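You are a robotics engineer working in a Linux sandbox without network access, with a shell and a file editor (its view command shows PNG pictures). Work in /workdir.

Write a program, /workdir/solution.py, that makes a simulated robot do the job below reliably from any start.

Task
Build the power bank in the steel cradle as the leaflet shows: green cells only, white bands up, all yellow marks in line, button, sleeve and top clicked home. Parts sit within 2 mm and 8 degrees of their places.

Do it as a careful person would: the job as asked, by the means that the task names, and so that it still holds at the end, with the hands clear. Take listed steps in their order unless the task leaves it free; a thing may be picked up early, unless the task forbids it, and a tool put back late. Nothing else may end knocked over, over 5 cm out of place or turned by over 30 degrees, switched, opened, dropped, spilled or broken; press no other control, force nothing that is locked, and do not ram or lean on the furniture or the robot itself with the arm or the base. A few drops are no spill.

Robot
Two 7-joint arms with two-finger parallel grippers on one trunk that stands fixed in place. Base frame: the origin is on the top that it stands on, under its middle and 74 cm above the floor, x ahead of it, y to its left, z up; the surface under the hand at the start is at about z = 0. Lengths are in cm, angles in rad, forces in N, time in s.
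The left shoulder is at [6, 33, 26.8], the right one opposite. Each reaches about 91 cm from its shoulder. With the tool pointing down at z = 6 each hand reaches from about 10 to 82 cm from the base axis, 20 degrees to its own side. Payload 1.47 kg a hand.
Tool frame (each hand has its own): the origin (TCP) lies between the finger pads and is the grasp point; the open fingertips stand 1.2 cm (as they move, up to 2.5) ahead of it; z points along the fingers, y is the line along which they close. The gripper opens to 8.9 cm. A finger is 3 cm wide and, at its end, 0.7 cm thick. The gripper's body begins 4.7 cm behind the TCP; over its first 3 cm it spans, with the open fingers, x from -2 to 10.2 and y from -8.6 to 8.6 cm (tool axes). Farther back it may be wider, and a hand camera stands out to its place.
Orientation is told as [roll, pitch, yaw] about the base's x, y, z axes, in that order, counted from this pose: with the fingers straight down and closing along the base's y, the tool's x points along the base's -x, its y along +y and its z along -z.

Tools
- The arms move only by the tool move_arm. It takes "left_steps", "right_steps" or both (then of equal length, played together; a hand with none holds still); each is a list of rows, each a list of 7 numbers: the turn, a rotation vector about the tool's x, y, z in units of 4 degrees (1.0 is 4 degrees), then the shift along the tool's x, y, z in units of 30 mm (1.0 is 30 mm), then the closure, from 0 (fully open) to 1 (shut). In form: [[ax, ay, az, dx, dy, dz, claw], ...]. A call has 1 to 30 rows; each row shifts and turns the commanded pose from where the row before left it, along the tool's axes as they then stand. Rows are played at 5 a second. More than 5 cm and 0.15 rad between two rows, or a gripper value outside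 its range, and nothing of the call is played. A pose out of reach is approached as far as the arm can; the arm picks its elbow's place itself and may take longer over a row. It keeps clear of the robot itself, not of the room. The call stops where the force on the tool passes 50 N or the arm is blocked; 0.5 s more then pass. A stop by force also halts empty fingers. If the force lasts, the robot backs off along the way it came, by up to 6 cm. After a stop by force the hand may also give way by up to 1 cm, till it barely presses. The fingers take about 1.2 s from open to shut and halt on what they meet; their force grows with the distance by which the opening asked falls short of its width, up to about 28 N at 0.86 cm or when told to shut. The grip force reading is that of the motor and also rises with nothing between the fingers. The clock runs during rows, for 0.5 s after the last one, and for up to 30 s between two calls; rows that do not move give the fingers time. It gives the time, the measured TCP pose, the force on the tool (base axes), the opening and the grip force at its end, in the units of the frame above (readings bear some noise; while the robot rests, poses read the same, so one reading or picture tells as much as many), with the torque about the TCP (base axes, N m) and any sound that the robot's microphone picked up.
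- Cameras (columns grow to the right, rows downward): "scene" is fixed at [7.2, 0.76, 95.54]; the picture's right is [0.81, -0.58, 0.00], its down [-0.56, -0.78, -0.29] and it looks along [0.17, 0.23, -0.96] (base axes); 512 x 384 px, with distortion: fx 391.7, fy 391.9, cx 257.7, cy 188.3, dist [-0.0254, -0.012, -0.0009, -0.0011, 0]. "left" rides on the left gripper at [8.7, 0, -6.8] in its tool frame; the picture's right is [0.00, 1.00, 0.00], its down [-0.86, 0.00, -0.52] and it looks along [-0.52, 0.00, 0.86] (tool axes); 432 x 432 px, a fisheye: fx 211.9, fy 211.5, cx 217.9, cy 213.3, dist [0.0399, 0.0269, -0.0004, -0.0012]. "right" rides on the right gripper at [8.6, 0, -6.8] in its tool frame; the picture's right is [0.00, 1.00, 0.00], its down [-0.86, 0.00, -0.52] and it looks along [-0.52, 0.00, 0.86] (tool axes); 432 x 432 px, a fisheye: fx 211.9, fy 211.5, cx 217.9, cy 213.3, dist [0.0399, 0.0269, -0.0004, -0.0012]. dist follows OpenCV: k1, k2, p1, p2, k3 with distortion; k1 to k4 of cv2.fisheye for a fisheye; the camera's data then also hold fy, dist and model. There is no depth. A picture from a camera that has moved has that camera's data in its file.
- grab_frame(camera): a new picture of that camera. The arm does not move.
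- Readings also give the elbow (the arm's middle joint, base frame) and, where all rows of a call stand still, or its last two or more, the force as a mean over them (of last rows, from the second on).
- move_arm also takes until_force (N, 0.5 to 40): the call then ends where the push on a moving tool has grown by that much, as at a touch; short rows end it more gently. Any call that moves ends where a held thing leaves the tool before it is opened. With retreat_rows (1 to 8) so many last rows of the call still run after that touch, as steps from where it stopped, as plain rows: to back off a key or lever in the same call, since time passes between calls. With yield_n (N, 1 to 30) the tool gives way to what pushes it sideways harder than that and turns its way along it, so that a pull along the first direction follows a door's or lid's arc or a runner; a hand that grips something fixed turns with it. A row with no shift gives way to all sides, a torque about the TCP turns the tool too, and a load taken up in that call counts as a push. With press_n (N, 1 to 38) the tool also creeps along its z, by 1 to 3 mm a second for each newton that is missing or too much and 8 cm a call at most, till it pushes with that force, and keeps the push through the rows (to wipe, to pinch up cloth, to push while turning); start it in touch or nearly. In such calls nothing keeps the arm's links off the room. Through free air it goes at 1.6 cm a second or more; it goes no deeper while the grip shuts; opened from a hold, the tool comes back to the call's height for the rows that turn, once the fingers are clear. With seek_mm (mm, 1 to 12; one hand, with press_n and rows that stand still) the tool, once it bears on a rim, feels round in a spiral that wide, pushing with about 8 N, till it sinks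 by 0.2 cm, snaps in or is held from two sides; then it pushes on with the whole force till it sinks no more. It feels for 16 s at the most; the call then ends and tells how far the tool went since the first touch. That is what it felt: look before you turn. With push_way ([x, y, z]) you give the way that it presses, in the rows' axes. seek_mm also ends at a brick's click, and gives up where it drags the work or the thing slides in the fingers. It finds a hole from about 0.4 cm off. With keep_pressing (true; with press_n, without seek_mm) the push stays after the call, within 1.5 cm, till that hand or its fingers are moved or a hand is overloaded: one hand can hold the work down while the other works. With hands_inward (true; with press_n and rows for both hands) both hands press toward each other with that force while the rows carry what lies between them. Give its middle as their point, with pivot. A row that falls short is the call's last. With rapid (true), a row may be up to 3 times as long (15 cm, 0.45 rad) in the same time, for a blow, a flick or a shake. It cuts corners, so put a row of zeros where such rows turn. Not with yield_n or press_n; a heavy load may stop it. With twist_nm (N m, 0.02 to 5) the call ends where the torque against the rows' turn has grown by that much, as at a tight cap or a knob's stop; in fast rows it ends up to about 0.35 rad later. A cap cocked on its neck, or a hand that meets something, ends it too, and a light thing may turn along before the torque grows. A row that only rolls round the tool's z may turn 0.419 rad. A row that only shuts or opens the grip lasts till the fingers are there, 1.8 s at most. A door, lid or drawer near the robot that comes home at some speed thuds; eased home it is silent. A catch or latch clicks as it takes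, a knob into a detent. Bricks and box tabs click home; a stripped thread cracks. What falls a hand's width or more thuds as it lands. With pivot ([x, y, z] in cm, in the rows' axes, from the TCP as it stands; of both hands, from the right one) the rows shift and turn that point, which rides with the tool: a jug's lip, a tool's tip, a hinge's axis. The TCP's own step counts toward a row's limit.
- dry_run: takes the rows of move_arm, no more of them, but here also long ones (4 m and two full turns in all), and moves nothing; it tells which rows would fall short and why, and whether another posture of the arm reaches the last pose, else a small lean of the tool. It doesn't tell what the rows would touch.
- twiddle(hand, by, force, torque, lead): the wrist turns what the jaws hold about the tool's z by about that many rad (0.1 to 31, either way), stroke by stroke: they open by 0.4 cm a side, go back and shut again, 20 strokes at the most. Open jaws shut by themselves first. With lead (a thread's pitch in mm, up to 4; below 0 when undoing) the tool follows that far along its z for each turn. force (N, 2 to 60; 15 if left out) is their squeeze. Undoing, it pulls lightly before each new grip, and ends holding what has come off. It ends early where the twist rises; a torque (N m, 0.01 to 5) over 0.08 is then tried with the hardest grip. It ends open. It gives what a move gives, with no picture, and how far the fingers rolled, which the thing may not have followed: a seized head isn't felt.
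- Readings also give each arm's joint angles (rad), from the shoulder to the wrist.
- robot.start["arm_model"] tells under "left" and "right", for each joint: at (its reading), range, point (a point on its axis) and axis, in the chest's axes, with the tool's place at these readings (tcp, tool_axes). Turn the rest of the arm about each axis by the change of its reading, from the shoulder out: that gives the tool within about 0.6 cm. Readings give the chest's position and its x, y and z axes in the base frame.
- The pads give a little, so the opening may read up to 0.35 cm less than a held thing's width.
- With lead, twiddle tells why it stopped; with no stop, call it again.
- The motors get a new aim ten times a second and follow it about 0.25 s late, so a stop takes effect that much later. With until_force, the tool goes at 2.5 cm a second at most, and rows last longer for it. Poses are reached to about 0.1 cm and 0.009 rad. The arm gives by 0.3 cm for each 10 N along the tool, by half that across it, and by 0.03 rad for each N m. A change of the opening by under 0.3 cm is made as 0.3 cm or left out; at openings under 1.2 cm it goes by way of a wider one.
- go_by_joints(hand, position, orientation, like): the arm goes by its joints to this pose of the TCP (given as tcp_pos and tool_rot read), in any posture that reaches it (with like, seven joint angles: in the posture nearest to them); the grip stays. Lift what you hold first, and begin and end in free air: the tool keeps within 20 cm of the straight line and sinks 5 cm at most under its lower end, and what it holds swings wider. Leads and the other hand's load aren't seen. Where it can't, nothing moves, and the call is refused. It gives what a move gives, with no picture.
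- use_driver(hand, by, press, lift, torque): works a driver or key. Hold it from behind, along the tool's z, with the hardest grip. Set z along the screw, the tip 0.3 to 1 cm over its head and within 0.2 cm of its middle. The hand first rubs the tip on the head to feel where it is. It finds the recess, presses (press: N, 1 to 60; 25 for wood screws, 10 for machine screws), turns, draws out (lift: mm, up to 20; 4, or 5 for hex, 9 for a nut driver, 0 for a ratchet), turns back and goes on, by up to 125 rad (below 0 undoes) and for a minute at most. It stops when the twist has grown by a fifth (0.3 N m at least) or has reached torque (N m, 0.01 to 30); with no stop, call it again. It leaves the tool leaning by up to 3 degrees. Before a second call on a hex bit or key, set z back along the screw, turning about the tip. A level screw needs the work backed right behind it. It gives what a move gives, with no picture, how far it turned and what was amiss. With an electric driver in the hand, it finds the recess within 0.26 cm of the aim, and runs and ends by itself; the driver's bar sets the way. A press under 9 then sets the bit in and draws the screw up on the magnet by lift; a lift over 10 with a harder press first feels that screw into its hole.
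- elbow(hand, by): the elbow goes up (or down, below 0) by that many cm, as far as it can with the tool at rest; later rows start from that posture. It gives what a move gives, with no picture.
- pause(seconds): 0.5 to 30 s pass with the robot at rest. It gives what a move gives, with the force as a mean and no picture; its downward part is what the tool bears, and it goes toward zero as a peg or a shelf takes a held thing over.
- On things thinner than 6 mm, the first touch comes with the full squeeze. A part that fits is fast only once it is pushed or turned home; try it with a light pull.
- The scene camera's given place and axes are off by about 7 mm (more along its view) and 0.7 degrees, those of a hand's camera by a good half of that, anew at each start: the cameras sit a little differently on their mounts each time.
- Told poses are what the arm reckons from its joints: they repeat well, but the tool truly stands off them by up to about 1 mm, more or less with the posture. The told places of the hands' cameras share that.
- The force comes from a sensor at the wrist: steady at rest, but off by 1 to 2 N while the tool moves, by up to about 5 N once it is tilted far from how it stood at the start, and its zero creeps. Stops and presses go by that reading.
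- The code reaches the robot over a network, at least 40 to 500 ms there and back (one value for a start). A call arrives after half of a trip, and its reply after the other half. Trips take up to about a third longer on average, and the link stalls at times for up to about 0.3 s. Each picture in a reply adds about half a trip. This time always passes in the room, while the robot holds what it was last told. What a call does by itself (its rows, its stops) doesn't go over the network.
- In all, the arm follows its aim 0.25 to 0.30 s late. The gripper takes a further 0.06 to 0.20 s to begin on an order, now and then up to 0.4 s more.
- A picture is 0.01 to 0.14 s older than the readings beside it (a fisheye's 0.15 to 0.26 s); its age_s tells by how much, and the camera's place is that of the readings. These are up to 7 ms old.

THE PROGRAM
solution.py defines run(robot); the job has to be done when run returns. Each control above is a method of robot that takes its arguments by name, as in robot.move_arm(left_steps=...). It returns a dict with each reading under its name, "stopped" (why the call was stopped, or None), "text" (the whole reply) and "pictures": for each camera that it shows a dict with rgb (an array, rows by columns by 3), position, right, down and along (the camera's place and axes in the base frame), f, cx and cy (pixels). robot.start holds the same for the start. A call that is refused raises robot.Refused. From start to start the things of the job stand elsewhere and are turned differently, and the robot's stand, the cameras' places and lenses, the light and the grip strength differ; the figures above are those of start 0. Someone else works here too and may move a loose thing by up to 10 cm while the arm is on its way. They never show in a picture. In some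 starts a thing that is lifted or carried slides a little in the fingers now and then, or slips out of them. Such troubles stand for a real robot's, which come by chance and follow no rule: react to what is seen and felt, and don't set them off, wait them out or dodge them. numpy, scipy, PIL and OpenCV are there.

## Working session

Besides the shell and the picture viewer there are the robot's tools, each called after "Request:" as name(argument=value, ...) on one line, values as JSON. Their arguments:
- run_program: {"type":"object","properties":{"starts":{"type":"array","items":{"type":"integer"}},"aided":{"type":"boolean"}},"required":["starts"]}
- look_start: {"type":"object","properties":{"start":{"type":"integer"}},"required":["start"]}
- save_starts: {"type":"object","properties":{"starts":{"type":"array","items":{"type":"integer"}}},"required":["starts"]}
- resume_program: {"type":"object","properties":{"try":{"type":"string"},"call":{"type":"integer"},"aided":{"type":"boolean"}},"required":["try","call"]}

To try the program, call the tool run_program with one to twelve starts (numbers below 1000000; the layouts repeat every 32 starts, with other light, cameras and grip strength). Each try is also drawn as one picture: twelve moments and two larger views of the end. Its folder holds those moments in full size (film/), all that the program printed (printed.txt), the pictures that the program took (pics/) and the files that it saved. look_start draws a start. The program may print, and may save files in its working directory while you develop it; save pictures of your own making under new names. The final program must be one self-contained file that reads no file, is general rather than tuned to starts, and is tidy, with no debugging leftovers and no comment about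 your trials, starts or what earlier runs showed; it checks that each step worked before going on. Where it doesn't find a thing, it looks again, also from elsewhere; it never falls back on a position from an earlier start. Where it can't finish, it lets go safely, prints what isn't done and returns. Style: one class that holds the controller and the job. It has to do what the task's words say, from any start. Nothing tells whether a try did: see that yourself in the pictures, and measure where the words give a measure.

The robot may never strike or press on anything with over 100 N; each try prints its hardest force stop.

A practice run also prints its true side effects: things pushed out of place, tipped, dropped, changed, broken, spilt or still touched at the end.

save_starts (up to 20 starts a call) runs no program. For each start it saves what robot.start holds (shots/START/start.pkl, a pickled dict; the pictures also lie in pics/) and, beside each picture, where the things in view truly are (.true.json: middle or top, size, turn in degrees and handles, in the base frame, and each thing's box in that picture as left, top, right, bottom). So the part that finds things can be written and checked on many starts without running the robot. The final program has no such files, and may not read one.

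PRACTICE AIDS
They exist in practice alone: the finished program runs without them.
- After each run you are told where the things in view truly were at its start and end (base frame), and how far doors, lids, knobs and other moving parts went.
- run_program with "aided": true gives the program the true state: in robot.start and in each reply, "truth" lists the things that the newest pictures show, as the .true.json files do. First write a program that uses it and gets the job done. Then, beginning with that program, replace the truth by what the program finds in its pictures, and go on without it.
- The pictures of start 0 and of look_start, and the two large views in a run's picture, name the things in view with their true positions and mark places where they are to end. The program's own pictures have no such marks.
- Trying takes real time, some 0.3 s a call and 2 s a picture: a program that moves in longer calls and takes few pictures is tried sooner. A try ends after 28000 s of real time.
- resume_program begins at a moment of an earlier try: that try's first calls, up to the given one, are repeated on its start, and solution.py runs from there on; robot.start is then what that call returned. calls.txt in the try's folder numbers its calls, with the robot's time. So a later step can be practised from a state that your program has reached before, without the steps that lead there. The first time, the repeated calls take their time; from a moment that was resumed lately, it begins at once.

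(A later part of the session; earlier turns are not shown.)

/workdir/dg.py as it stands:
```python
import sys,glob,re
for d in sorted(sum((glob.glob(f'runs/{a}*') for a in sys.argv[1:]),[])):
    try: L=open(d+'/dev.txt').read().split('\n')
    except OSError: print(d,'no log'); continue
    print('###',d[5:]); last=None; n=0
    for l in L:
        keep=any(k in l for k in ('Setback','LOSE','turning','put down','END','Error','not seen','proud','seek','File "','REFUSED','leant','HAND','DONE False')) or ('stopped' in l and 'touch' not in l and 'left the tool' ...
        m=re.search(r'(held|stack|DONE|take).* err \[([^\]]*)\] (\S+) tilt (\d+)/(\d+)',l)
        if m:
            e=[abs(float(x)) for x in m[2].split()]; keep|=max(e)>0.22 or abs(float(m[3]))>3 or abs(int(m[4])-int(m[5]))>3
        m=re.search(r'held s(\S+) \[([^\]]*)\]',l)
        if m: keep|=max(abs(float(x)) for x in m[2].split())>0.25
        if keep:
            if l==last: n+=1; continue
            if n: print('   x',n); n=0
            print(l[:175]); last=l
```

```bash
cd /workdir; python3 dg.py 019 | cut -c1-220 | head -200
```

```text
### 019_start107
[2 t7 p0] HAND left
[39 t82 p9]   held s0.42 [-0.06 -0.    0.72] [-0.01  0.23 -0.05] shell err [ 0.01  0.07 -0.04] 0.1 tilt 0/1
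[100 t202 p22] LOSE cell [ 6.99 -9.52 13.29] 0 cell err [-5.13  7.32  9.99] 0.0 tilt 3/0
Setback: the cell slipped out of the fingers.
[172 t340 p38]   turning left cell err [-0.02 -0.02 -0.02] 0.0 tilt 90/90 lean -20 -> 70 w 1.8 worth 6.4 room 4.0 q5 0.4 cpu 1.3
[197 t397 p42] LOSE cell [ -0.29 -25.96   3.22] 0 cell err [ -4.27 -13.79   2.32] 0.0 tilt 0/90
[199 t398 p43]   put down [ -0.98 -28.14  11.02] [(array([-1.09,  0.97,  5.2 ]), 0), (array([1.03, 0.96, 5.2 ]), 0), (array([ -0.38, -25.98,   3.3 ]), 0), (array([ 1.1 , -1.09
[316 t613 p69] LOSE button [-0.22 -0.91 12.23] 0 button err [ 8.72 20.32 11.63] 0.0 tilt 1/0
Setback: the button slipped out of the fingers.
### 019_start232
[2 t9 p0] HAND left
[13 t30 p3] LOSE top [-9.4   2.    0.55] 1 top err [ 3.87  9.67 -0.05] -65.7 tilt 0/0
[114 t194 p25]   turning left cell err [ 0.02  0.08 -0.05] 0.0 tilt 0/0 lean -30 -> -30 w 1.8 worth 0.8 room 2.4 q5 0.1 cpu 8.6
[137 t249 p29] LOSE cell [-18.73   4.44   3.21] 0 cell err [-19.75   3.57  -2.  ] 0.0 tilt 0/0
[139 t250 p30]   put down [-18.11   5.11  11.71] [(array([1.04, 0.88, 5.21]), 0), (array([  3.2 , -23.22,   3.29]), 0), (array([-18.76,   4.51,   3.31]), 0), (array([ 1.03, -1
Setback: there is no free route for the arm.
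[177 t336 p38]   turning left cell err [ 0.01  0.03 -0.05] 0.0 tilt 0/0 lean -30 -> -30 w 1.8 worth 0.4 room 1.7 q5 0.2 cpu 10.5
[202 t393 p42] LOSE cell [-18.58   4.43   3.26] 0 cell err [-17.61   3.46  -1.95] 0.0 tilt 0/0
[204 t394 p43]   put down [-17.69   4.58  11.73] [(array([1.13, 0.97, 5.21]), 0), (array([-18.56,   4.4 ,   3.31]), 0), (array([-0.97,  0.97,  5.21]), 0), (array([ 1.13, -1.13
[243 t458 p51] HAND right
[286 t528 p61]   turning right board err [-0.23  0.2  -0.05] 0.7 tilt 0/0 lean -10 -> -10 w 1.5 worth -1.0 room 0.2 q5 -0.7 cpu 45.7
[286 t528 p61]   turning left board err [-0.23  0.2  -0.05] 0.7 tilt 0/0 lean -10 -> -10 w 1.5 worth -0.7 room 0.7 q5 -2.3 cpu 4.1
[286 t528 p61] == take right board err [-0.23  0.2  -0.05] 0.7 tilt 0/0 [ 15.87 -27.43   0.74] cost 4.5 room 0.2 tries 0
Setback: the fingers met something beside the board.
[298 t556 p63]   turning right board err [-0.27  0.1  -0.05] -0.3 tilt 0/0 lean -10 -> -10 w 1.5 worth -0.9 room 0.2 q5 -0.8 cpu 4.4
[298 t556 p63]   turning left board err [-0.27  0.1  -0.05] -0.3 tilt 0/0 lean -10 -> -10 w 1.5 worth -0.7 room 0.7 q5 -2.3 cpu 4.0
[298 t556 p63] == take right board err [-0.27  0.1  -0.05] -0.3 tilt 0/0 [ 15.85 -27.52   0.74] cost 4.0 room 0.2 tries 0
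Setback: the fingers met something beside the board.
[308 t593 p65]   turning right board err [-0.16  0.13 -0.05] -0.4 tilt 0/0 lean -10 -> -10 w 1.5 worth -1.0 room 0.2 q5 -0.7 cpu 4.4
[308 t593 p65]   turning left board err [-0.16  0.13 -0.05] -0.4 tilt 0/0 lean -10 -> -10 w 1.5 worth -1.0 room 0.6 q5 -2.3 cpu 3.9
Setback: the fingers met something beside the board.
[318 t631 p67]   turning right board err [-0.19  0.08 -0.05] -0.6 tilt 0/0 lean -10 -> -10 w 1.5 worth -1.0 room 0.1 q5 -0.8 cpu 4.8
[318 t631 p67]   turning left board err [-0.19  0.08 -0.05] -0.6 tilt 0/0 lean -10 -> -10 w 1.5 worth -0.8 room 0.7 q5 -2.3 cpu 3.8
Setback: the fingers met something beside the board.
[328 t674 p69]   turning right board err [-0.22  0.08 -0.05] -0.8 tilt 0/0 lean -10 -> -10 w 1.5 worth -1.3 room 0.1 q5 -0.9 cpu 5.0
[328 t674 p69]   turning left board err [-0.22  0.08 -0.05] -0.8 tilt 0/0 lean -10 -> -10 w 1.5 worth -0.9 room 0.7 q5 -2.3 cpu 4.6
[332 t714 p69] HAND left
Setback: there is no free route for the arm.
[333 t716 p69]   turning left board err [-0.22  0.08 -0.05] -0.8 tilt 0/0 lean -0 -> -0 w 1.5 worth -2.6 room -0.2 q5 -0.6 cpu 5.6
[333 t716 p69]   turning right board err [-0.22  0.08 -0.05] -0.8 tilt 0/0 lean -10 -> -10 w 1.5 worth -1.6 room 0.1 q5 -0.8 cpu 5.4
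[334 t747 p69] HAND right
Setback: the fingers met something beside the board.
[347 t776 p71]   turning right board err [-0.17  0.1  -0.05] -0.3 tilt 0/0 lean -10 -> -10 w 1.5 worth -1.8 room 0.1 q5 -0.8 cpu 4.5
[347 t776 p71]   turning left board err [-0.17  0.1  -0.05] -0.3 tilt 0/0 lean -20 -> -20 w 1.5 worth -2.4 room 0.0 q5 2.5 cpu 4.0
Setback: the fingers met something beside the board.
[357 t812 p73]   turning right board err [-0.29  0.03 -0.06] -0.0 tilt 0/0 lean -10 -> -10 w 1.5 worth -1.7 room 0.0 q5 -0.7 cpu 4.9
[357 t812 p73]   turning left board err [-0.29  0.03 -0.06] -0.0 tilt 0/0 lean -0 -> -0 w 1.5 worth -2.5 room -0.2 q5 -0.6 cpu 4.1
[357 t812 p73] == take right board err [-0.29  0.03 -0.06] -0.0 tilt 0/0 [ 15.72 -27.7    0.74] cost 6.4 room 0.0 tries 0
Setback: the fingers met something beside the board.
[367 t852 p75]   turning right board err [-0.26  0.04 -0.06] -0.4 tilt 0/0 lean -10 -> -10 w 1.5 worth -1.9 room -0.0 q5 -0.7 cpu 5.1
[367 t852 p75]   turning left board err [-0.26  0.04 -0.06] -0.4 tilt 0/0 lean -10 -> -10 w 1.5 worth -1.1 room 0.9 q5 -1.9 cpu 4.4
[371 t888 p75] HAND left
[371 t888 p75] == take left board err [-0.26  0.04 -0.06] -0.4 tilt 0/0 [ 15.65 -27.69   0.74] cost 9.3 room 0.9 tries 0
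Setback: the fingers met something beside the board.
[388 t927 p77]   turning left board err [-0.11  0.09 -0.06] -0.7 tilt 0/0 lean -10 -> -10 w 1.5 worth -1.2 room 0.8 q5 -1.9 cpu 3.9
[388 t927 p77]   turning right board err [-0.11  0.09 -0.06] -0.7 tilt 0/0 lean -10 -> -10 w 1.5 worth -2.3 room -0.0 q5 -0.7 cpu 4.2
[405 t980 p81] LOSE board [ 19.98 -22.86   8.94] 0 board err [4.29 4.88 8.15] 25.9 tilt 8/0
Setback: the board slipped out of the fingers.
Setback: there is no free route for the arm.
   x 1
[419 t1039 p83]   turning left board err [-0.04  0.08 -0.04] 0.5 tilt 0/0 lean -10 -> -10 w 1.5 worth -2.7 room 0.9 q5 -2.0 cpu 4.4
[419 t1039 p83]   turning right board err [-0.04  0.08 -0.04] 0.5 tilt 0/0 lean -10 -> -10 w 1.5 worth -0.2 room 0.9 q5 -0.7 cpu 5.1
[421 t1064 p83] HAND right
Setback: the fingers met something beside the board.
[434 t1091 p85]   turning right board err [-0.25  0.   -0.05] -0.4 tilt 0/0 lean -10 -> -10 w 1.5 worth -0.8 room 0.7 q5 -0.6 cpu 5.3
[434 t1091 p85]   turning left board err [-0.25  0.   -0.05] -0.4 tilt 0/0 lean -10 -> -10 w 1.5 worth -1.4 room 0.4 q5 -2.5 cpu 4.2
[434 t1091 p85] == take right board err [-0.25  0.   -0.05] -0.4 tilt 0/0 [ 15.94 -25.14   0.75] cost 6.7 room 0.7 tries 0
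Setback: the fingers met something beside the board.
[444 t1127 p87]   turning right board err [-0.19  0.09 -0.05] -0.4 tilt 0/0 lean -10 -> -10 w 1.5 worth -1.0 room 0.8 q5 -0.7 cpu 5.1
[444 t1127 p87]   turning left board err [-0.19  0.09 -0.05] -0.4 tilt 0/0 lean -10 -> -10 w 1.5 worth -1.5 room 0.4 q5 -2.5 cpu 4.5
Setback: the fingers met something beside the board.
[454 t1172 p89]   turning right board err [-0.26  0.1  -0.05] -0.9 tilt 0/0 lean -10 -> -10 w 1.5 worth 0.1 room 0.7 q5 -0.6 cpu 4.5
[454 t1172 p89]   turning left board err [-0.26  0.1  -0.05] -0.9 tilt 0/0 lean -0 -> -0 w 1.5 worth -2.0 room 0.1 q5 -0.9 cpu 4.2
[454 t1172 p89] == take right board err [-0.26  0.1  -0.05] -0.9 tilt 0/0 [ 15.84 -25.14   0.75] cost 3.2 room 0.7 tries 0
Setback: the fingers met something beside the board.
[464 t1202 p91]   turning right board err [-0.27  0.12 -0.05] -0.9 tilt 0/0 lean -10 -> -10 w 1.5 worth -1.1 room 0.7 q5 -0.7 cpu 4.4
### 019_start242
[2 t9 p0] HAND left
[59 t115 p11]   held s0.49 [-0.   -0.02  0.27] [-0.11  0.12  0.02] shell err [-0.02  0.02 -0.01] 0.1 tilt 0/1
[92 t180 p17] LOSE cell [25.48 11.97 12.43] 0 cell err [11.48  1.86  9.13] 0.0 tilt 38/0
Setback: the cell slipped out of the fingers.
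[167 t308 p33]   turning left cell err [ 0.   -0.1  -0.05] 0.0 tilt 0/0 lean -30 -> -30 w 1.8 worth 0.1 room 1.7 q5 0.1 cpu 11.4
Setback: the hand fell short of the cell.
[183 t348 p36]   turning left cell err [ 0.01 -0.03 -0.05] 0.0 tilt 0/0 lean -30 -> -30 w 1.8 worth 0.3 room 1.6 q5 -0.0 cpu 12.6
Setback: the hand fell short of the cell.
[195 t376 p39]   turning left cell err [-0.   -0.03 -0.05] 0.0 tilt 0/0 lean -40 -> -40 w 1.8 worth 0.2 room 1.7 q5 0.1 cpu 10.6
Setback: the hand fell short of the cell.
[207 t403 p42]   turning left cell err [-0.05  0.01 -0.05] 0.0 tilt 0/0 lean -40 -> -40 w 1.8 worth 0.1 room 1.8 q5 -0.1 cpu 13.2
Setback: the hand fell short of the cell.
[219 t435 p45]   turning left cell err [-0.    0.02 -0.05] 0.0 tilt 0/0 lean -30 -> -30 w 1.8 worth 0.2 room 1.6 q5 -0.2 cpu 14.9
Setback: the hand fell short of the cell.
[231 t464 p48]   turning left cell err [ 0.01 -0.03 -0.05] 0.0 tilt 0/0 lean -20 -> -20 w 1.8 worth 0.1 room 1.0 q5 -0.7 cpu 14.4
Setback: the hand fell short of the cell.
[244 t498 p51]   turning left cell err [ 0.04 -0.02 -0.05] 0.0 tilt 0/0 lean -30 -> -30 w 1.8 worth 0.1 room 1.6 q5 -0.4 cpu 60.1
Setback: the hand fell short of the cell.
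[256 t530 p54]   turning left cell err [ 0.   -0.01 -0.06] 0.0 tilt 0/0 lean -30 -> -30 w 1.8 worth -0.1 room 0.8 q5 -0.1 cpu 20.2
Setback: the hand fell short of the cell.
[270 t593 p57]   turning left cell err [ 0.03 -0.   -0.06] 0.0 tilt 0/0 lean -30 -> -30 w 1.8 worth -0.0 room 1.6 q5 -0.5 cpu 23.3
Setback: the hand fell short of the cell.
[283 t652 p60]   turning left cell err [-0.   -0.02 -0.06] 0.0 tilt 0/0 lean -40 -> -40 w 1.8 worth 0.1 room 1.8 q5 -0.1 cpu 23.7
Setback: the hand fell short of the cell.
[296 t711 p63]   turning left cell err [-0.02  0.02 -0.06] 0.0 tilt 0/0 lean -40 -> -40 w 1.8 worth -0.2 room 0.9 q5 0.2 cpu 21.6
Setback: the hand fell short of the cell.
[310 t780 p66]   turning left cell err [ 0.    0.   -0.05] 0.0 tilt 0/0 lean -40 -> -40 w 1.8 worth -0.3 room 1.8 q5 -0.2 cpu 20.7
[311 t811 p66] REFUSED go_by_joints it found no way there; nothing moved [ 1.5  -0.59  0.75  2.85  0.18  1.45 -0.42] [ 1.1  -0.41  0.97  2.72  0.13  1.59 -0.41]
Setback: the hand fell short of the cell.
[329 t861 p69]   turning left cell err [-0.04  0.03 -0.05] 0.0 tilt 0/0 lean -30 -> -30 w 1.8 worth -0.4 room 1.2 q5 -0.2 cpu 21.9
Setback: the hand fell short of the cell.
[341 t920 p72]   turning left cell err [ 0.02  0.02 -0.05] 0.0 tilt 0/0 lean -40 -> -40 w 1.8 worth -0.0 room 1.3 q5 -0.4 cpu 21.7
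Setback: the hand fell short of the cell.
[353 t973 p75]   turning left cell err [ 0.01  0.04 -0.05] 0.0 tilt 0/0 lean 70 -> 70 w 1.8 worth -0.6 room 0.6 q5 0.0 cpu 19.2
[353 t973 p75]   turning right cell err [ 0.01  0.04 -0.05] 0.0 tilt 0/0 lean -40 -> -40 w 1.8 worth -0.3 room 1.2 q5 0.7 cpu 20.3
[361 t1020 p75] HAND right
### 019_start244
[1 t8 p0] HAND left
[89 t161 p20]   turning left cell err [ 0.03 -0.09 -0.05] 0.0 tilt 0/0 lean -30 -> -30 w 1.8 worth 0.6 room 2.1 q5 0.2 cpu 9.1
[113 t217 p24] LOSE cell [-18.09   6.41   3.29] 0 cell err [-19.11   5.3   -1.9 ] 0.0 tilt 0/0
[115 t218 p25]   put down [-17.31   6.83  11.61] [(array([1.02, 1.1 , 5.19]), 0), (array([ 6.47, 12.23,  3.29]), 0), (array([-17.91,   6.42,   3.29]), 0), (array([14.27, 11.96
[205 t375 p45] LOSE cell [ 5.77  7.41 13.03] 0 cell err [4.74 6.33 7.84] 0.0 tilt 2/0
Setback: the cell slipped out of the fingers.
[213 t390 p47]   turning left cell err [ 0.06  0.05 -0.01] 0.0 tilt 90/90 lean -10 -> -10 w 6.5 worth 0.9 room 2.4 q5 -0.0 cpu 2.0
[237 t434 p51] LOSE cell [-18.16   6.44   0.86] 0 cell err [-17.19   5.46  -4.32] 0.0 tilt 90/0
[239 t435 p52]   put down [-17.85   6.36  10.67] [(array([1.02, 1.08, 5.19]), 0), (array([-0.98,  0.98,  5.19]), 0), (array([ 1.03, -1.02,  5.19]), 0), (array([-18.08,   6.36,
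[243 t441 p53]   turning left cell err [ 0.03 -0.   -0.01] 0.0 tilt 90/90 lean 0 -> 0 w 6.5 worth 1.2 room 4.0 q5 0.0 cpu 2.3
[260 t471 p57] LOSE cell [-17.92   6.29   9.63] 0 cell err [0.16 0.03 8.75] 0.0 tilt 90/90
Setback: the cell slipped out of the fingers.
[268 t485 p59]   turning left cell err [-0.02 -0.05 -0.01] 0.0 tilt 90/90 lean 0 -> 0 w 1.8 worth 1.3 room 4.0 q5 0.1 cpu 2.2
[284 t515 p63] LOSE cell [-17.54   5.29   9.63] 0 cell err [-0.16 -0.03  8.74] 0.0 tilt 90/90
Setback: the cell slipped out of the fingers.
[291 t528 p65]   turning left cell err [-0.03 -0.03 -0.01] 0.0 tilt 90/90 lean 0 -> 0 w 1.8 worth 1.3 room 4.0 q5 0.1 cpu 2.3
[313 t572 p69] LOSE cell [-18.04   6.35   0.9 ] 0 cell err [-1.68  2.64  0.01] 0.0 tilt 90/90
[315 t573 p70]   put down [-18.06   6.38  11.35] [(array([1.05, 1.08, 5.19]), 0), (array([-0.95,  0.97,  5.19]), 0), (array([ 1.05, -1.02,  5.19]), 0), (array([-17.87,   6.41,
[319 t592 p71]   turning left cell err [-0.02 -0.03 -0.01] 0.0 tilt 90/90 lean 0 -> 0 w 6.5 worth 1.0 room 4.0 q5 0.0 cpu 3.0
[343 t671 p75] LOSE cell [-15.09   6.41   0.89] 0 cell err [ 2.77 -0.02  0.01] 0.0 tilt 90/90
[345 t672 p76]   put down [-15.14   6.45  10.52] [(array([1.07, 1.1 , 5.19]), 0), (array([-0.93,  0.99,  5.19]), 0), (array([ 1.07, -1.  ,  5.19]), 0), (array([-15.15,   6.36,
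[349 t682 p77]   turning left cell err [ 0.08  0.05 -0.01] 0.0 tilt 90/90 lean 10 -> 10 w 1.8 worth 1.2 room 4.0 q5 0.3 cpu 3.5
[371 t762 p81] LOSE cell [-18.08   6.43   0.89] 0 cell err [-3.01  0.06  0.  ] 0.0 tilt 90/90
[373 t763 p82]   put down [-18.04   6.07  11.53] [(array([1.05, 1.13, 5.19]), 0), (array([-0.95,  1.02,  5.19]), 0), (array([ 1.05, -0.97,  5.19]), 0), (array([-18.07,   6.35,
[377 t779 p83]   turning left cell err [ 0.01  0.05 -0.01] 0.0 tilt 90/90 lean 10 -> 10 w 1.8 worth 1.0 room 4.0 q5 0.3 cpu 3.5
[400 t874 p87] LOSE cell [-15.18   6.36   0.89] 0 cell err [2.94 0.08 0.  ] 0.0 tilt 90/90
[402 t876 p88]   put down [-15.24   6.04  11.58] [(array([1.03, 1.12, 5.19]), 0), (array([-0.97,  1.01,  5.19]), 0), (array([ 1.05, -0.98,  5.19]), 0), (array([-15.2 ,   6.31,
[406 t890 p89]   turning left cell err [ 0.02  0.05 -0.01] 0.0 tilt 90/90 lean 0 -> 0 w 1.8 worth 1.2 room 4.0 q5 0.0 cpu 2.9
[429 t964 p93] LOSE cell [-18.08   6.38   0.89] 0 cell err [-2.98  0.1   0.  ] 0.0 tilt 90/90
[431 t965 p94]   put down [-18.02   6.28  11.36] [(array([1.06, 1.11, 5.19]), 0), (array([-0.94,  1.  ,  5.19]), 0), (array([ 1.08, -0.99,  5.19]), 0), (array([-18.08,   6.36,
[435 t982 p95]   turning left cell err [ 0.03  0.07 -0.01] 0.0 tilt 90/90 lean 10 -> 10 w 1.8 worth 1.1 room 4.0 q5 0.3 cpu 3.1
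[458 t1059 p99] LOSE cell [-15.03   6.36   0.86] 0 cell err [ 2.96  0.01 -0.03] 0.0 tilt 90/90
[460 t1060 p100]   put down [-15.01   5.95  11.51] [(array([1.06, 1.11, 5.19]), 0), (array([-0.94,  1.  ,  5.19]), 0), (array([ 1.07, -0.99,  5.19]), 0), (array([-15.08,   6.2
[463 t1072 p101]   turning left cell err [ 0.02  0.06 -0.01] 0.0 tilt 90/90 lean 10 -> 10 w 1.8 worth 1.2 room 4.0 q5 0.3 cpu 3.2
[485 t1154 p105] LOSE cell [-18.1    6.24   0.86] 0 cell err [-3.1  -0.03 -0.03] 0.0 tilt 90/90
[487 t1156 p106]   put down [-18.14   5.82  11.58] [(array([1.05, 1.11, 5.19]), 0), (array([-0.95,  0.99,  5.19]), 0), (array([ 1.06, -0.99,  5.19]), 0), (array([-18.2 ,   6.1
[490 t1174 p107]   turning left cell err [ 0.08  0.06 -0.01] 0.0 tilt 90/90 lean -0 -> -0 w 6.5 worth 1.2 room 4.0 q5 0.0 cpu 2.8
[513 t1251 p111] LOSE cell [-15.01   6.35   0.87] 0 cell err [ 3.18  0.21 -0.02] 0.0 tilt 90/90
[515 t1252 p112]   put down [-15.03   6.34  10.5 ] [(array([1.05, 1.1 , 5.19]), 0), (array([-0.95,  1.  ,  5.19]), 0), (array([ 1.06, -1.  ,  5.19]), 0), (array([-15.07,   6.3
[519 t1263 p113]   turning left cell err [ 0.03  0.04 -0.01] 0.0 tilt 90/90 lean 10 -> 10 w 1.8 worth 1.1 room 4.0 q5 0.3 cpu 3.0
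[541 t1330 p117] LOSE cell [-18.1    6.38   0.88] 0 cell err [-3.11  0.06 -0.  ] 0.0 tilt 90/90
[543 t1331 p118]   put down [-18.09   6.07  11.5 ] [(array([1.04, 1.11, 5.19]), 0), (array([-0.96,  1.  ,  5.19]), 0), (array([ 1.05, -0.99,  5.19]), 0), (array([-18.08,   6.3
[547 t1342 p119]   turning left cell err [-0.01  0.08 -0.01] 0.0 tilt 90/90 lean 0 -> 0 w 1.8 worth 1.0 room 4.0 q5 0.0 cpu 2.4
[570 t1413 p123] LOSE cell [-15.08   6.39   0.89] 0 cell err [3.01 0.08 0.  ] 0.0 tilt 90/90
[572 t1414 p124]   put down [-15.08   6.32  11.36] [(array([1.04, 1.12, 5.19]), 0), (array([-0.96,  1.01,  5.19]), 0), (array([ 1.05, -0.98,  5.19]), 0), (array([-15.09,   6.3
[576 t1430 p125]   turning left cell err [ 0.01 -0.03 -0.01] 0.0 tilt 90/90 lean -0 -> -0 w 1.8 worth 1.3 room 4.0 q5 0.1 cpu 2.6
[599 t1502 p129] LOSE cell [-18.02   6.39   0.86] 0 cell err [-2.97  0.02 -0.03] 0.0 tilt 90/90
[601 t1504 p130]   put down [-18.     6.47  11.42] [(array([1.06, 1.14, 5.19]), 0), (array([-0.94,  1.03,  5.19]), 0), (array([ 1.07, -0.96,  5.19]), 0), (array([-17.95,   6.3
[605 t1512 p131]   turning left cell err [-0.04  0.   -0.01] 0.0 tilt 90/90 lean 10 -> 10 w 1.8 worth 1.2 room 4.0 q5 0.3 cpu 2.3
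[627 t1560 p135] LOSE cell [-15.08   6.33   0.9 ] 0 cell err [2.81 0.03 0.01] 0.0 tilt 90/90
[629 t1561 p136]   put down [-15.08   5.99  11.57] [(array([1.04, 1.11, 5.19]), 0), (array([-0.96,  1.  ,  5.19]), 0), (array([ 1.06, -0.99,  5.19]), 0), (array([-15.09,   6.3
  File "solution.py", line 1706, in run
  File "solution.py", line 1521, in build
  File "solution.py", line 1511, in carry_out
    raise Setback(f"the {step.kind.name} could not be put in")
<run_path>.Setback: the cell could not be put in
[629 t1561 p136] END 5 cpu 485 mount [0.32 0.33 0.08]
### 019_start248
[2 t10 p0] HAND left
[20 t52 p4] HAND right
[68 t145 p14] HAND left
[153 t294 p32] REFUSED go_by_joints it found no way there; nothing moved [ 1.1  -0.33 -0.6   2.76  1.52 -0.29  2.06] [ 1.06 -0.39 -0.7   2.8   0.83  0.07  1.72]
[153 t294 p32] REFUSED go_by_joints it found no way there; nothing moved [ 1.1  -0.33 -0.6   2.76  1.52 -0.29  2.06] [ 0.69 -0.48 -0.36  2.76  0.73  0.36  1.94]
[153 t294 p32] REFUSED go_by_joints it found no way there; nothing moved [ 1.1  -0.33 -0.6   2.76  1.52 -0.29  2.06] [ 1.12 -0.43 -0.32  2.69  0.94 -0.05  2.07]
[203 t377 p42]   turning left cap err [-0.08 -0.02  0.  ] 0.3 tilt 0/0 lean -20 -> -20 w 4.45 worth -3.5 room -0.1 q5 -2.5 cpu 3.1
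[203 t377 p42]   turning right cap err [-0.08 -0.02  0.  ] 0.3 tilt 0/0 lean -20 -> -20 w 4.45 worth -1.0 room 0.7 q5 0.2 cpu 3.1
[205 t388 p42] HAND right
[208 t394 p42] REFUSED go_by_joints it found no way there; nothing moved [ 0.9   0.3   0.09  1.51  0.09  1.39 -0.15] [1.18 0.7  0.18 1.4  0.24 1.15 1.21]
[209 t397 p42] REFUSED go_by_joints it found no way there; nothing moved [1.3  0.39 0.14 1.28 0.09 1.24 1.3 ] [1.18 0.7  0.18 1.4  0.24 1.15 1.21]
[210 t400 p42] REFUSED go_by_joints it found no way there; nothing moved [ 0.95  0.76  0.39  1.33 -0.15  1.19  0.36] [1.18 0.7  0.18 1.4  0.24 1.15 1.21]
[211 t401 p42] REFUSED go_by_joints it found no way there; nothing moved [0.9  0.68 0.37 1.57 0.3  1.28 0.95] [1.18 0.7  0.18 1.4  0.24 1.15 1.21]
Setback: there is no free route for the arm.
[212 t403 p42]   turning right cap err [-0.08 -0.02  0.  ] 0.3 tilt 0/0 lean -20 -> -20 w 4.45 worth -0.7 room 0.7 q5 -0.0 cpu 2.8
[212 t403 p42]   turning left cap err [-0.08 -0.02  0.  ] 0.3 tilt 0/0 lean -20 -> -20 w 4.45 worth -3.5 room -0.1 q5 -2.5 cpu 2.2
[213 t409 p42] REFUSED go_by_joints it found no way there; nothing moved [0.9  0.66 0.38 1.55 0.3  1.32 0.95] [ 0.92  0.77  0.55  1.41 -0.03  1.13  1.37]
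[214 t410 p42] REFUSED go_by_joints it found no way there; nothing moved [ 0.97  0.75  0.37  1.33 -0.13  1.18  0.35] [ 0.92  0.77  0.55  1.41 -0.03  1.13  1.37]
[215 t413 p42] REFUSED go_by_joints it found no way there; nothing moved [ 0.55  0.96  0.77  1.01 -0.1   1.18  1.37] [ 0.92  0.77  0.55  1.41 -0.03  1.13  1.37]
[216 t414 p42] REFUSED go_by_joints it found no way there; nothing moved [ 0.6   0.92  0.88  1.3  -0.09  0.94  1.12] [ 0.92  0.77  0.55  1.41 -0.03  1.13  1.37]
Setback: there is no free route for the arm.
[216 t414 p42]   turning right cap err [-0.08 -0.02  0.  ] 0.3 tilt 0/0 lean -20 -> -20 w 4.45 worth -0.8 room 0.7 q5 -0.4 cpu 2.9
[216 t414 p42]   turning left cap err [-0.08 -0.02  0.  ] 0.3 tilt 0/0 lean -20 -> -20 w 4.45 worth -3.6 room -0.1 q5 -2.5 cpu 2.5
[217 t421 p42] REFUSED go_by_joints it found no way there; nothing moved [ 0.6   0.92  0.88  1.31 -0.09  0.94  1.12] [ 0.7   0.92  0.92  1.39 -0.38  1.17  1.56]
[220 t426 p42] REFUSED go_by_joints it found no way there; nothing moved [ 0.8   0.63  0.54  1.44 -0.11  1.29  0.72] [ 0.69  0.91  0.95  1.37 -0.3   1.23  1.53]
[222 t430 p42] REFUSED go_by_joints it found no way there; nothing moved [ 0.73  0.89  0.85  1.4  -0.31  1.19  1.48] [ 0.7   0.92  0.92  1.39 -0.38  1.17  1.56]
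[223 t432 p42] REFUSED go_by_joints it found no way there; nothing moved [ 0.54  0.98  0.8   1.   -0.13  1.19  1.39] [ 0.7   0.92  0.92  1.39 -0.38  1.17  1.56]
```

```bash
cd /workdir; cat src/m0.py src/m0b.py src/m0c.py src/init.py
```

```text
import itertools
from types import SimpleNamespace as Record

import cv2
import numpy as np
from scipy.spatial.transform import Rotation

UP = np.array([0.0, 0.0, 1.0])
TOOL_DOWN = np.diag([-1.0, 1.0, -1.0])
FULL_OPENING = 8.88
OTHER = {"left": "right", "right": "left"}

# Capsules of the left arm standing upright (link, from, to, radius); the right arm mirrors it.
ARM_CAPSULES = [
    (0, (0, 0, 3), (0, 0, 26.8), 5.0), (1, (0, 0, 26.8), (0, -6, 26.8), 4.8),
    (2, (0, -8, 26.8), (0, -8, 36.5), 4.7), (2, (0, -8, 36.5), (0, 0, 36.5), 4.7),
    (2, (0, 0, 36.5), (0, 0, 44), 4.7), (3, (0, 0, 45), (5.25, -3, 56.1), 4.5),
    (3, (5.25, -3, 56.1), (5.25, 5, 56.1), 4.4), (4, (5.25, 7.5, 56.1), (-2.5, 7.5, 64), 4.3),
    (4, (-2.5, 7.5, 64), (-2.5, 0, 64), 4.3), (4, (-2.5, 0, 64), (-2.5, 0, 71), 4.2),
    (5, (-2.5, 0, 72), (-2.5, 0, 76), 4.0), (5, (-2.5, 0, 76), (-2.5, 6, 85), 3.2),
    (5, (-2.5, 6, 85), (-2.5, 6, 90.4), 3.6), (6, (-2.5, 4.5, 90.4), (-2.5, -2, 90.4), 4.2),
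    (6, (-2.5, -2, 90.4), (-10.1, 0, 88.5), 4.2), (6, (-10.1, 0, 88.5), (-10.1, 0, 101), 4.0)]
MAST_CAPSULES = [((0, 0, 2), (0, 0, 8), 7.5), ((1, 0, 8), (1, 0, 95), 4.0)]


def pose(position=(0, 0, 0), turn=(0, 0, 0)):
    """4 x 4 transform from a position and a rotation vector or matrix."""
    T = np.eye(4)
    T[:3, :3] = turn if np.ndim(turn) == 2 else Rotation.from_rotvec(turn).as_matrix()
    T[:3, 3] = position
    return T


def flat_pose(x, y, yaw=0.0, z=0.0):
    return pose((x, y, z), (0, 0, yaw))


def inverse(T):
    return pose(-T[:3, :3].T @ T[:3, 3], T[:3, :3].T)


def apply(T, points):
    return np.asarray(points, float) @ T[:3, :3].T + T[:3, 3]


def turn_between(A, B):
    """Rotation vector that takes pose A's axes to B's, in A's axes."""
    return Rotation.from_matrix(A[:3, :3].T @ B[:3, :3]).as_rotvec()


def yaw_of(T):
    return np.arctan2(T[1, 0], T[0, 0])


def wrap(angle):
    return (angle + np.pi) % (2 * np.pi) - np.pi


def spin(axis, angles):
    """Rotation matrices about one axis for an array of angles."""
    K = np.cross(np.eye(3), axis)
    a = np.asarray(angles)[..., None, None]
    return np.eye(3) + np.sin(a) * K + (1 - np.cos(a)) * (K @ K)


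def beads(start, end, radius):
    """A capsule as a row of spheres [x, y, z, radius]."""
    count = int(np.linalg.norm(np.subtract(end, start)) / (0.8 * radius)) + 2
    return np.column_stack([np.linspace(start, end, count), np.full(count, radius)])


def tip_ahead(opening):
    """How far the fingertips stand ahead of the TCP; the fingers swing on 5.5 cm links."""
    return np.sqrt(5.5 ** 2 - (opening / 2 - 0.9) ** 2) - 2.94


class Setback(Exception):
    """A step did not work out; the message says what was seen or felt."""




def prism(x, y, low, high, half_x, half_y=None, corner=0.0):
    """An upright solid whose outline is a rounded rectangle, with points along that outline."""
    half = np.array([half_x, half_y or half_x])
    angles = np.concatenate([np.linspace(0, np.pi / 2, 10) + k * np.pi / 2 for k in range(4)])
    quarter = np.repeat([(1, 1), (-1, 1), (-1, -1), (1, -1)], 10, axis=0)
    ring = (x, y) + quarter * (half - corner) + corner * np.c_[np.cos(angles), np.sin(angles)]
    closed = np.vstack([ring, ring[:1]])
    run = np.r_[0, np.cumsum(np.linalg.norm(np.diff(closed, axis=0), axis=1))]
    count = int(np.clip(run[-1] / 0.25, 12, 90))
    spots = (np.arange(count) + 0.5) * run[-1] / count
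    outline, ahead = (np.column_stack([np.interp(s, run, axis) for axis in closed.T])
                      for s in (spots, spots + 0.01))
    sides = np.c_[np.cos(np.arange(16) * np.pi / 8), np.sin(np.arange(16) * np.pi / 8)]
    return Record(middle=np.array([x, y, (low + high) / 2]), half=np.r_[half, (high - low) / 2],
                  low=low, high=high, ring=ring, outline=outline, along=(ahead - outline) / 0.01,
                  normals=np.vstack([np.c_[sides, np.zeros(16)], UP, -UP]),
                  limits=np.r_[(sides @ ring.T).max(1), high, -low])


def disc(x, y, low, high, radius):
    return prism(x, y, low, high, radius, corner=radius)


def flat(x, y, z, half_x, half_y=None, corner=0.0):
    """An outline drawn on a level face."""
    return prism(x, y, z, z, half_x, half_y, corner)


def block(x, y, low, high, half_x, half_y):
    return prism(x, y, low, high, half_x, half_y)


def sign(spots, beside, normals, size, colour, contrast):
    """Patches that stand out from what lies beside them and so tell which way round a thing is."""
    return Record(spots=np.array(spots, float), beside=np.array(beside, float), size=size,
                  normals=np.array(normals, float), mix=np.array(colour) / contrast)


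def yellow_mark(y, z, size, contrast, normal=UP):
    return sign([(-0.2, y, z), (0.2, y, z)], [(-1.2, y, z), (1.2, y, z)], [normal] * 2, size,
                (0, 1, -1), contrast)


def white_band(radius, z, plain_z):
    ring = Rotation.from_rotvec(np.outer(np.arange(12) * np.pi / 6, UP)).apply((1, 0, 0))
    return sign(radius * ring + z * UP, radius * ring + plain_z * UP, ring, 0.45, (0, 1, 1), 0.2)


def hollows(spots, beside, normal, size):
    return sign(spots, beside, [normal] * len(spots), size, (-1, 0, 0), 0.25)


def kind(name, solids, lines=(), marks=(), signs=(), colour=None, fill=0.9, height=None,
         sides=1, same_sides=False, lies_down=False, count=1, clear=0.8, tube=False, cover=(), **handling):
    """What a thing looks like. sides: how often its outline repeats in a full turn (0: round)."""
    body = solids[0]
    height = height or max(solid.high for solid in solids)
    middle = pose((0, 0, height / 2))
    quarters = [flat_pose(0, 0, k * np.pi / 2) for k in range(1 if same_sides else 4)]
    over = middle @ pose(turn=(np.pi, 0, 0)) @ inverse(middle)
    rests = [(np.eye(4), 2 * np.pi / sides if sides else 0)]
    if lies_down:
        rests.append((pose(turn=(np.pi / 2, 0, 0)), np.pi))
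    inner = body.middle + body.half * list(itertools.product((-0.6, -0.2, 0.2, 0.6), repeat=3))
    if tube:
        inner[:, :2] *= 0.93 * body.half[0] / np.abs(inner[:, :2]).max(1, keepdims=True)
    return Record(
        cover=Record(solids=cover), clear=clear, inner=inner, name=name, solids=list(solids), lines=list(lines), marks=list(marks), signs=signs,
        colour=np.array(colour or [(0, 0)] * 3), fill=fill, height=height, round=not sides,
        count=count, rests=rests, middle=middle[:3, 3], quarters=quarters,
        twins=quarters + [over @ quarter for quarter in quarters] * bool(signs and handling),
        hull=np.vstack([np.insert(s.ring, 2, z, axis=1) for s in solids for z in (s.low, s.high)]),
        **handling)


# Colours are ranges of brightness, redness and blueness, as logarithms relative to the table.
ANY, GREY_RED, GREY_BLUE = (-9, 9), (-0.16, 0.08), (0.06, 0.45)
CRADLE = kind("cradle", [prism(0, 0, 0, 1.6, 4.76, corner=0.75), prism(0, 0, 1.6, 2.45, 3.16)],
              [flat(0, 0, 2.45, 2.7)], [flat(0, -4, 1.6, 0.7, 0.3)], [yellow_mark(-4, 1.6, 0.6, 0.25)],
              colour=[(-1.3, 0.5), GREY_RED, GREY_BLUE], sides=4, clear=0.65)
SHELL = kind("shell", [prism(0, 0, 0, 2.55, 2.47, corner=0.38), prism(0, 0, 2.55, 3.55, 2.27)],
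             lines=[flat(0, 0, 3.55, 2.08)], marks=[prism(0, -2.5, 1.1, 2.35, 0.5, 0.02)],
             signs=[yellow_mark(-2.5, 1.6, 1.0, 0.2, (0, -1, 0))],
             colour=[(-9, -1.2), (-0.27, 9), (-0.05, 9)], clear=0.62, height=3.6, sides=4, lies_down=True,
             width=5.0, hold=(0, 0, 1.6))
CELL = kind("cell", [disc(0, 0, 0, 6.4, 0.88)], [flat(0, 0, 6.4, 0.52, corner=0.52)],
            [disc(0, 0, 5.43, 5.89, 0.89)], [white_band(0.89, 5.66, 4.6)],
            colour=[ANY, (-9, -0.2), (-9, -0.1)], height=6.5, sides=0, same_sides=True,
            lies_down=True, count=4, width=1.8, hold=(0, 0, 5.2))
CAP = kind("cap", [prism(0, 0, 0, 0.9, 2.23, corner=0.2)],
           [flat(0.7, 0, 0.9, 0.3, 1.3), flat(-0.7, 0, 0.9, 0.3, 1.3)], [flat(0, -2.08, 0.9, 0.5, 0.15)],
           [yellow_mark(-2.05, 0.9, 0.35, 0.08)], colour=[(-0.45, 9), GREY_RED, (0.05, 0.45)],
           fill=0.8, sides=2, width=4.45, hold=(0, 0, 0.15))
SOCKETS = prism(-0.4, 0.85, 0.2, 1.5, 1.28, 0.76, 0.2)
BOARD = kind("board", [prism(0, 0, 0, 0.14, 1.9, corner=0.3), SOCKETS],
             [flat(1.4, 1.4, 0.14, 0.2, corner=0.2), flat(-1.4, -1.4, 0.14, 0.2, corner=0.2)],
             [flat(0, -1.74, 0.14, 0.5, 0.18)], [yellow_mark(-1.72, 0.14, 0.36, 0.2)],
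             colour=[ANY, (-9, -0.09), (0.27, 9)], fill=0.55, cover=[SOCKETS], width=2.6, hold=(-0.4, 0.85, 0.6))
BUTTON = kind("button", [disc(0, 0, 0, 1.02, 0.59)],
              signs=[hollows([(0, 0, 0)] * 2, [(0.44, 0, 0), (0, 0.44, 0)], -UP, 0.5)],
              colour=[ANY, (0.25, 9), (-9, -0.1)], height=1.1, sides=0, same_sides=True,
              lies_down=True, width=1.2, hold=(0, 0, 0.2))
SLEEVE = kind("sleeve", [prism(0, 0, 0, 5.32, 2.5, corner=0.44)], [flat(0, 0, 5.32, 2.33, corner=0.28)],
              colour=[ANY, (-9, -0.35), (-0.1, 0.35)], fill=0.7, tube=True, clear=0.75, height=5.4, sides=4, same_sides=True,
              lies_down=True, width=5.0, hold=(0, 0, 3.4))
TOP = kind("top", [prism(0, 0, 0.45, 1.08, 2.5, corner=0.44), prism(0, 0, 0, 0.45, 2.29, corner=0.2)],
           [flat(-0.4, 0.86, 1.08, 1.45, 0.89), flat(0, -0.78, 1.08, 0.75, corner=0.75)],
           [flat(0, -2.1, 1.08, 0.62, 0.2)], [yellow_mark(-2.1, 1.08, 0.4, 0.2)],
           colour=[(-1.7, -0.4), GREY_RED, GREY_BLUE], fill=0.5, height=1.1,
           width=5.0, hold=(0, 0, 0.3))
PARTS = [SHELL, CELL, CAP, BOARD, BUTTON, SLEEVE, TOP]

# The fixed bench, in the cradle's frame: two walls, the cell stand with its rusty cell, instruments.
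BENCH = kind("bench", [block(-33.3, 0, 0, 150, 5, 150), block(0, 42, 0, 150, 150, 5),
                       block(18, -3.5, 0, 2.2, 2, 10.8), block(18, 0.8, 0, 7.1, 0.9, 0.9),
                       block(54, 13.5, 0, 9.4, 19.5, 5.5), block(54, 29.4, 0, 28, 21, 7.8)])
LEAFLET = kind("leaflet", [block(0, 0.15, 0, 29.5, 21, 0.15), block(0, 0, 9, 30, 21, 1.2)])
LEAFLET_LEAN = 0.44


def step(part, on, seat, rim, let_go=None, turns=(0,), click=False, fingertips=None):
    """A step of the leaflet. Heights are those of the part's foot: where it would meet a rim and
    where it is let go. fingertips: their opening, if the part is pushed home after letting go."""
    return Record(kind=part, on=on, seat=pose(seat), rim=rim, let_go=let_go or seat[2],
                  turns=np.radians(turns), click=click, fingertips=fingertips)


STEPS = [
    step(SHELL, CRADLE, (0, 0, 1.6), 2.45),
    *(step(CELL, SHELL, (x, y, 1.9), 5.2, 3.6, range(0, 360, 45))
      for x, y in itertools.product((1.05, -1.05), repeat=2)),
    step(CAP, SHELL, (0, 0, 7.7), 8.4),
    step(BOARD, CAP, (0, 0, 8.65), 9.3),
    step(BUTTON, BOARD, (0, -0.78, 9.2), 9.7, 9.35, (90,), click=True),
    step(SLEEVE, CAP, (0, 0, 4.2), 8.7, 4.35, (0, 90, 180, 270), click=True, fingertips=4.2),
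    step(TOP, SLEEVE, (0, 0, 9.1), 9.9, 9.55, click=True, fingertips=3.7)]
CLEAR_HEIGHT = 8.5

SELF_GAP = 3.3  # cm that the links keep from each other
FINGER_LEEWAY = 1.3  # cm by which the fingers may come nearer
LEAST_ROOM = -0.7  # cm of the safety margins that may be used up where there is no other way
FOREARM_ROLL = 2.62  # rad; beyond it the robot swings the elbow out by itself
MOUNT_SPREAD = np.array([0.3, 0.3, 0.4, 0.006, 0.006, 0.006])
JOINT_WEIGHTS = np.array([1, 1, 1, 1, 0.7, 0.7, 0.35])


class PowerBankBuilder:
    """Drives the arms, keeps a model of the bench from the hand cameras and builds the power bank."""

    def __init__(self, robot):
        self.robot, self.state = robot, dict(robot.start)
        self.random = np.random.default_rng(0)
        self.hand, self.claw = "left", {"left": 0.0, "right": 0.0}
        self.arms = {hand: self.read_arm(hand) for hand in self.claw}
        self.mounts = {hand: np.eye(4) for hand in self.claw}
        self.views_taken, self.table_colour = {hand: 0 for hand in self.claw}, {}
        self.fixtures, self.stack, self.loose, self.landmarks, self.held = [], [], [], [], None
        self.tumbled, self.clicks, self.setbacks, self.sweeps = set(), 0, 0, 0
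        self.last_view, self.lens, self.viewpoints = {}, {}, []
        self.patches, self.unseen = np.zeros((0, 3)), np.zeros(0)
        self.leaflet_lines = np.array(list(itertools.product(np.arange(13, 18.1, 0.25), np.radians(np.arange(-4, 5)))))
        self.leaflet_shifts = np.arange(-7, 7.1, 0.5)
        self.leaflet_scores = np.zeros((len(self.leaflet_lines), len(self.leaflet_shifts)))
```

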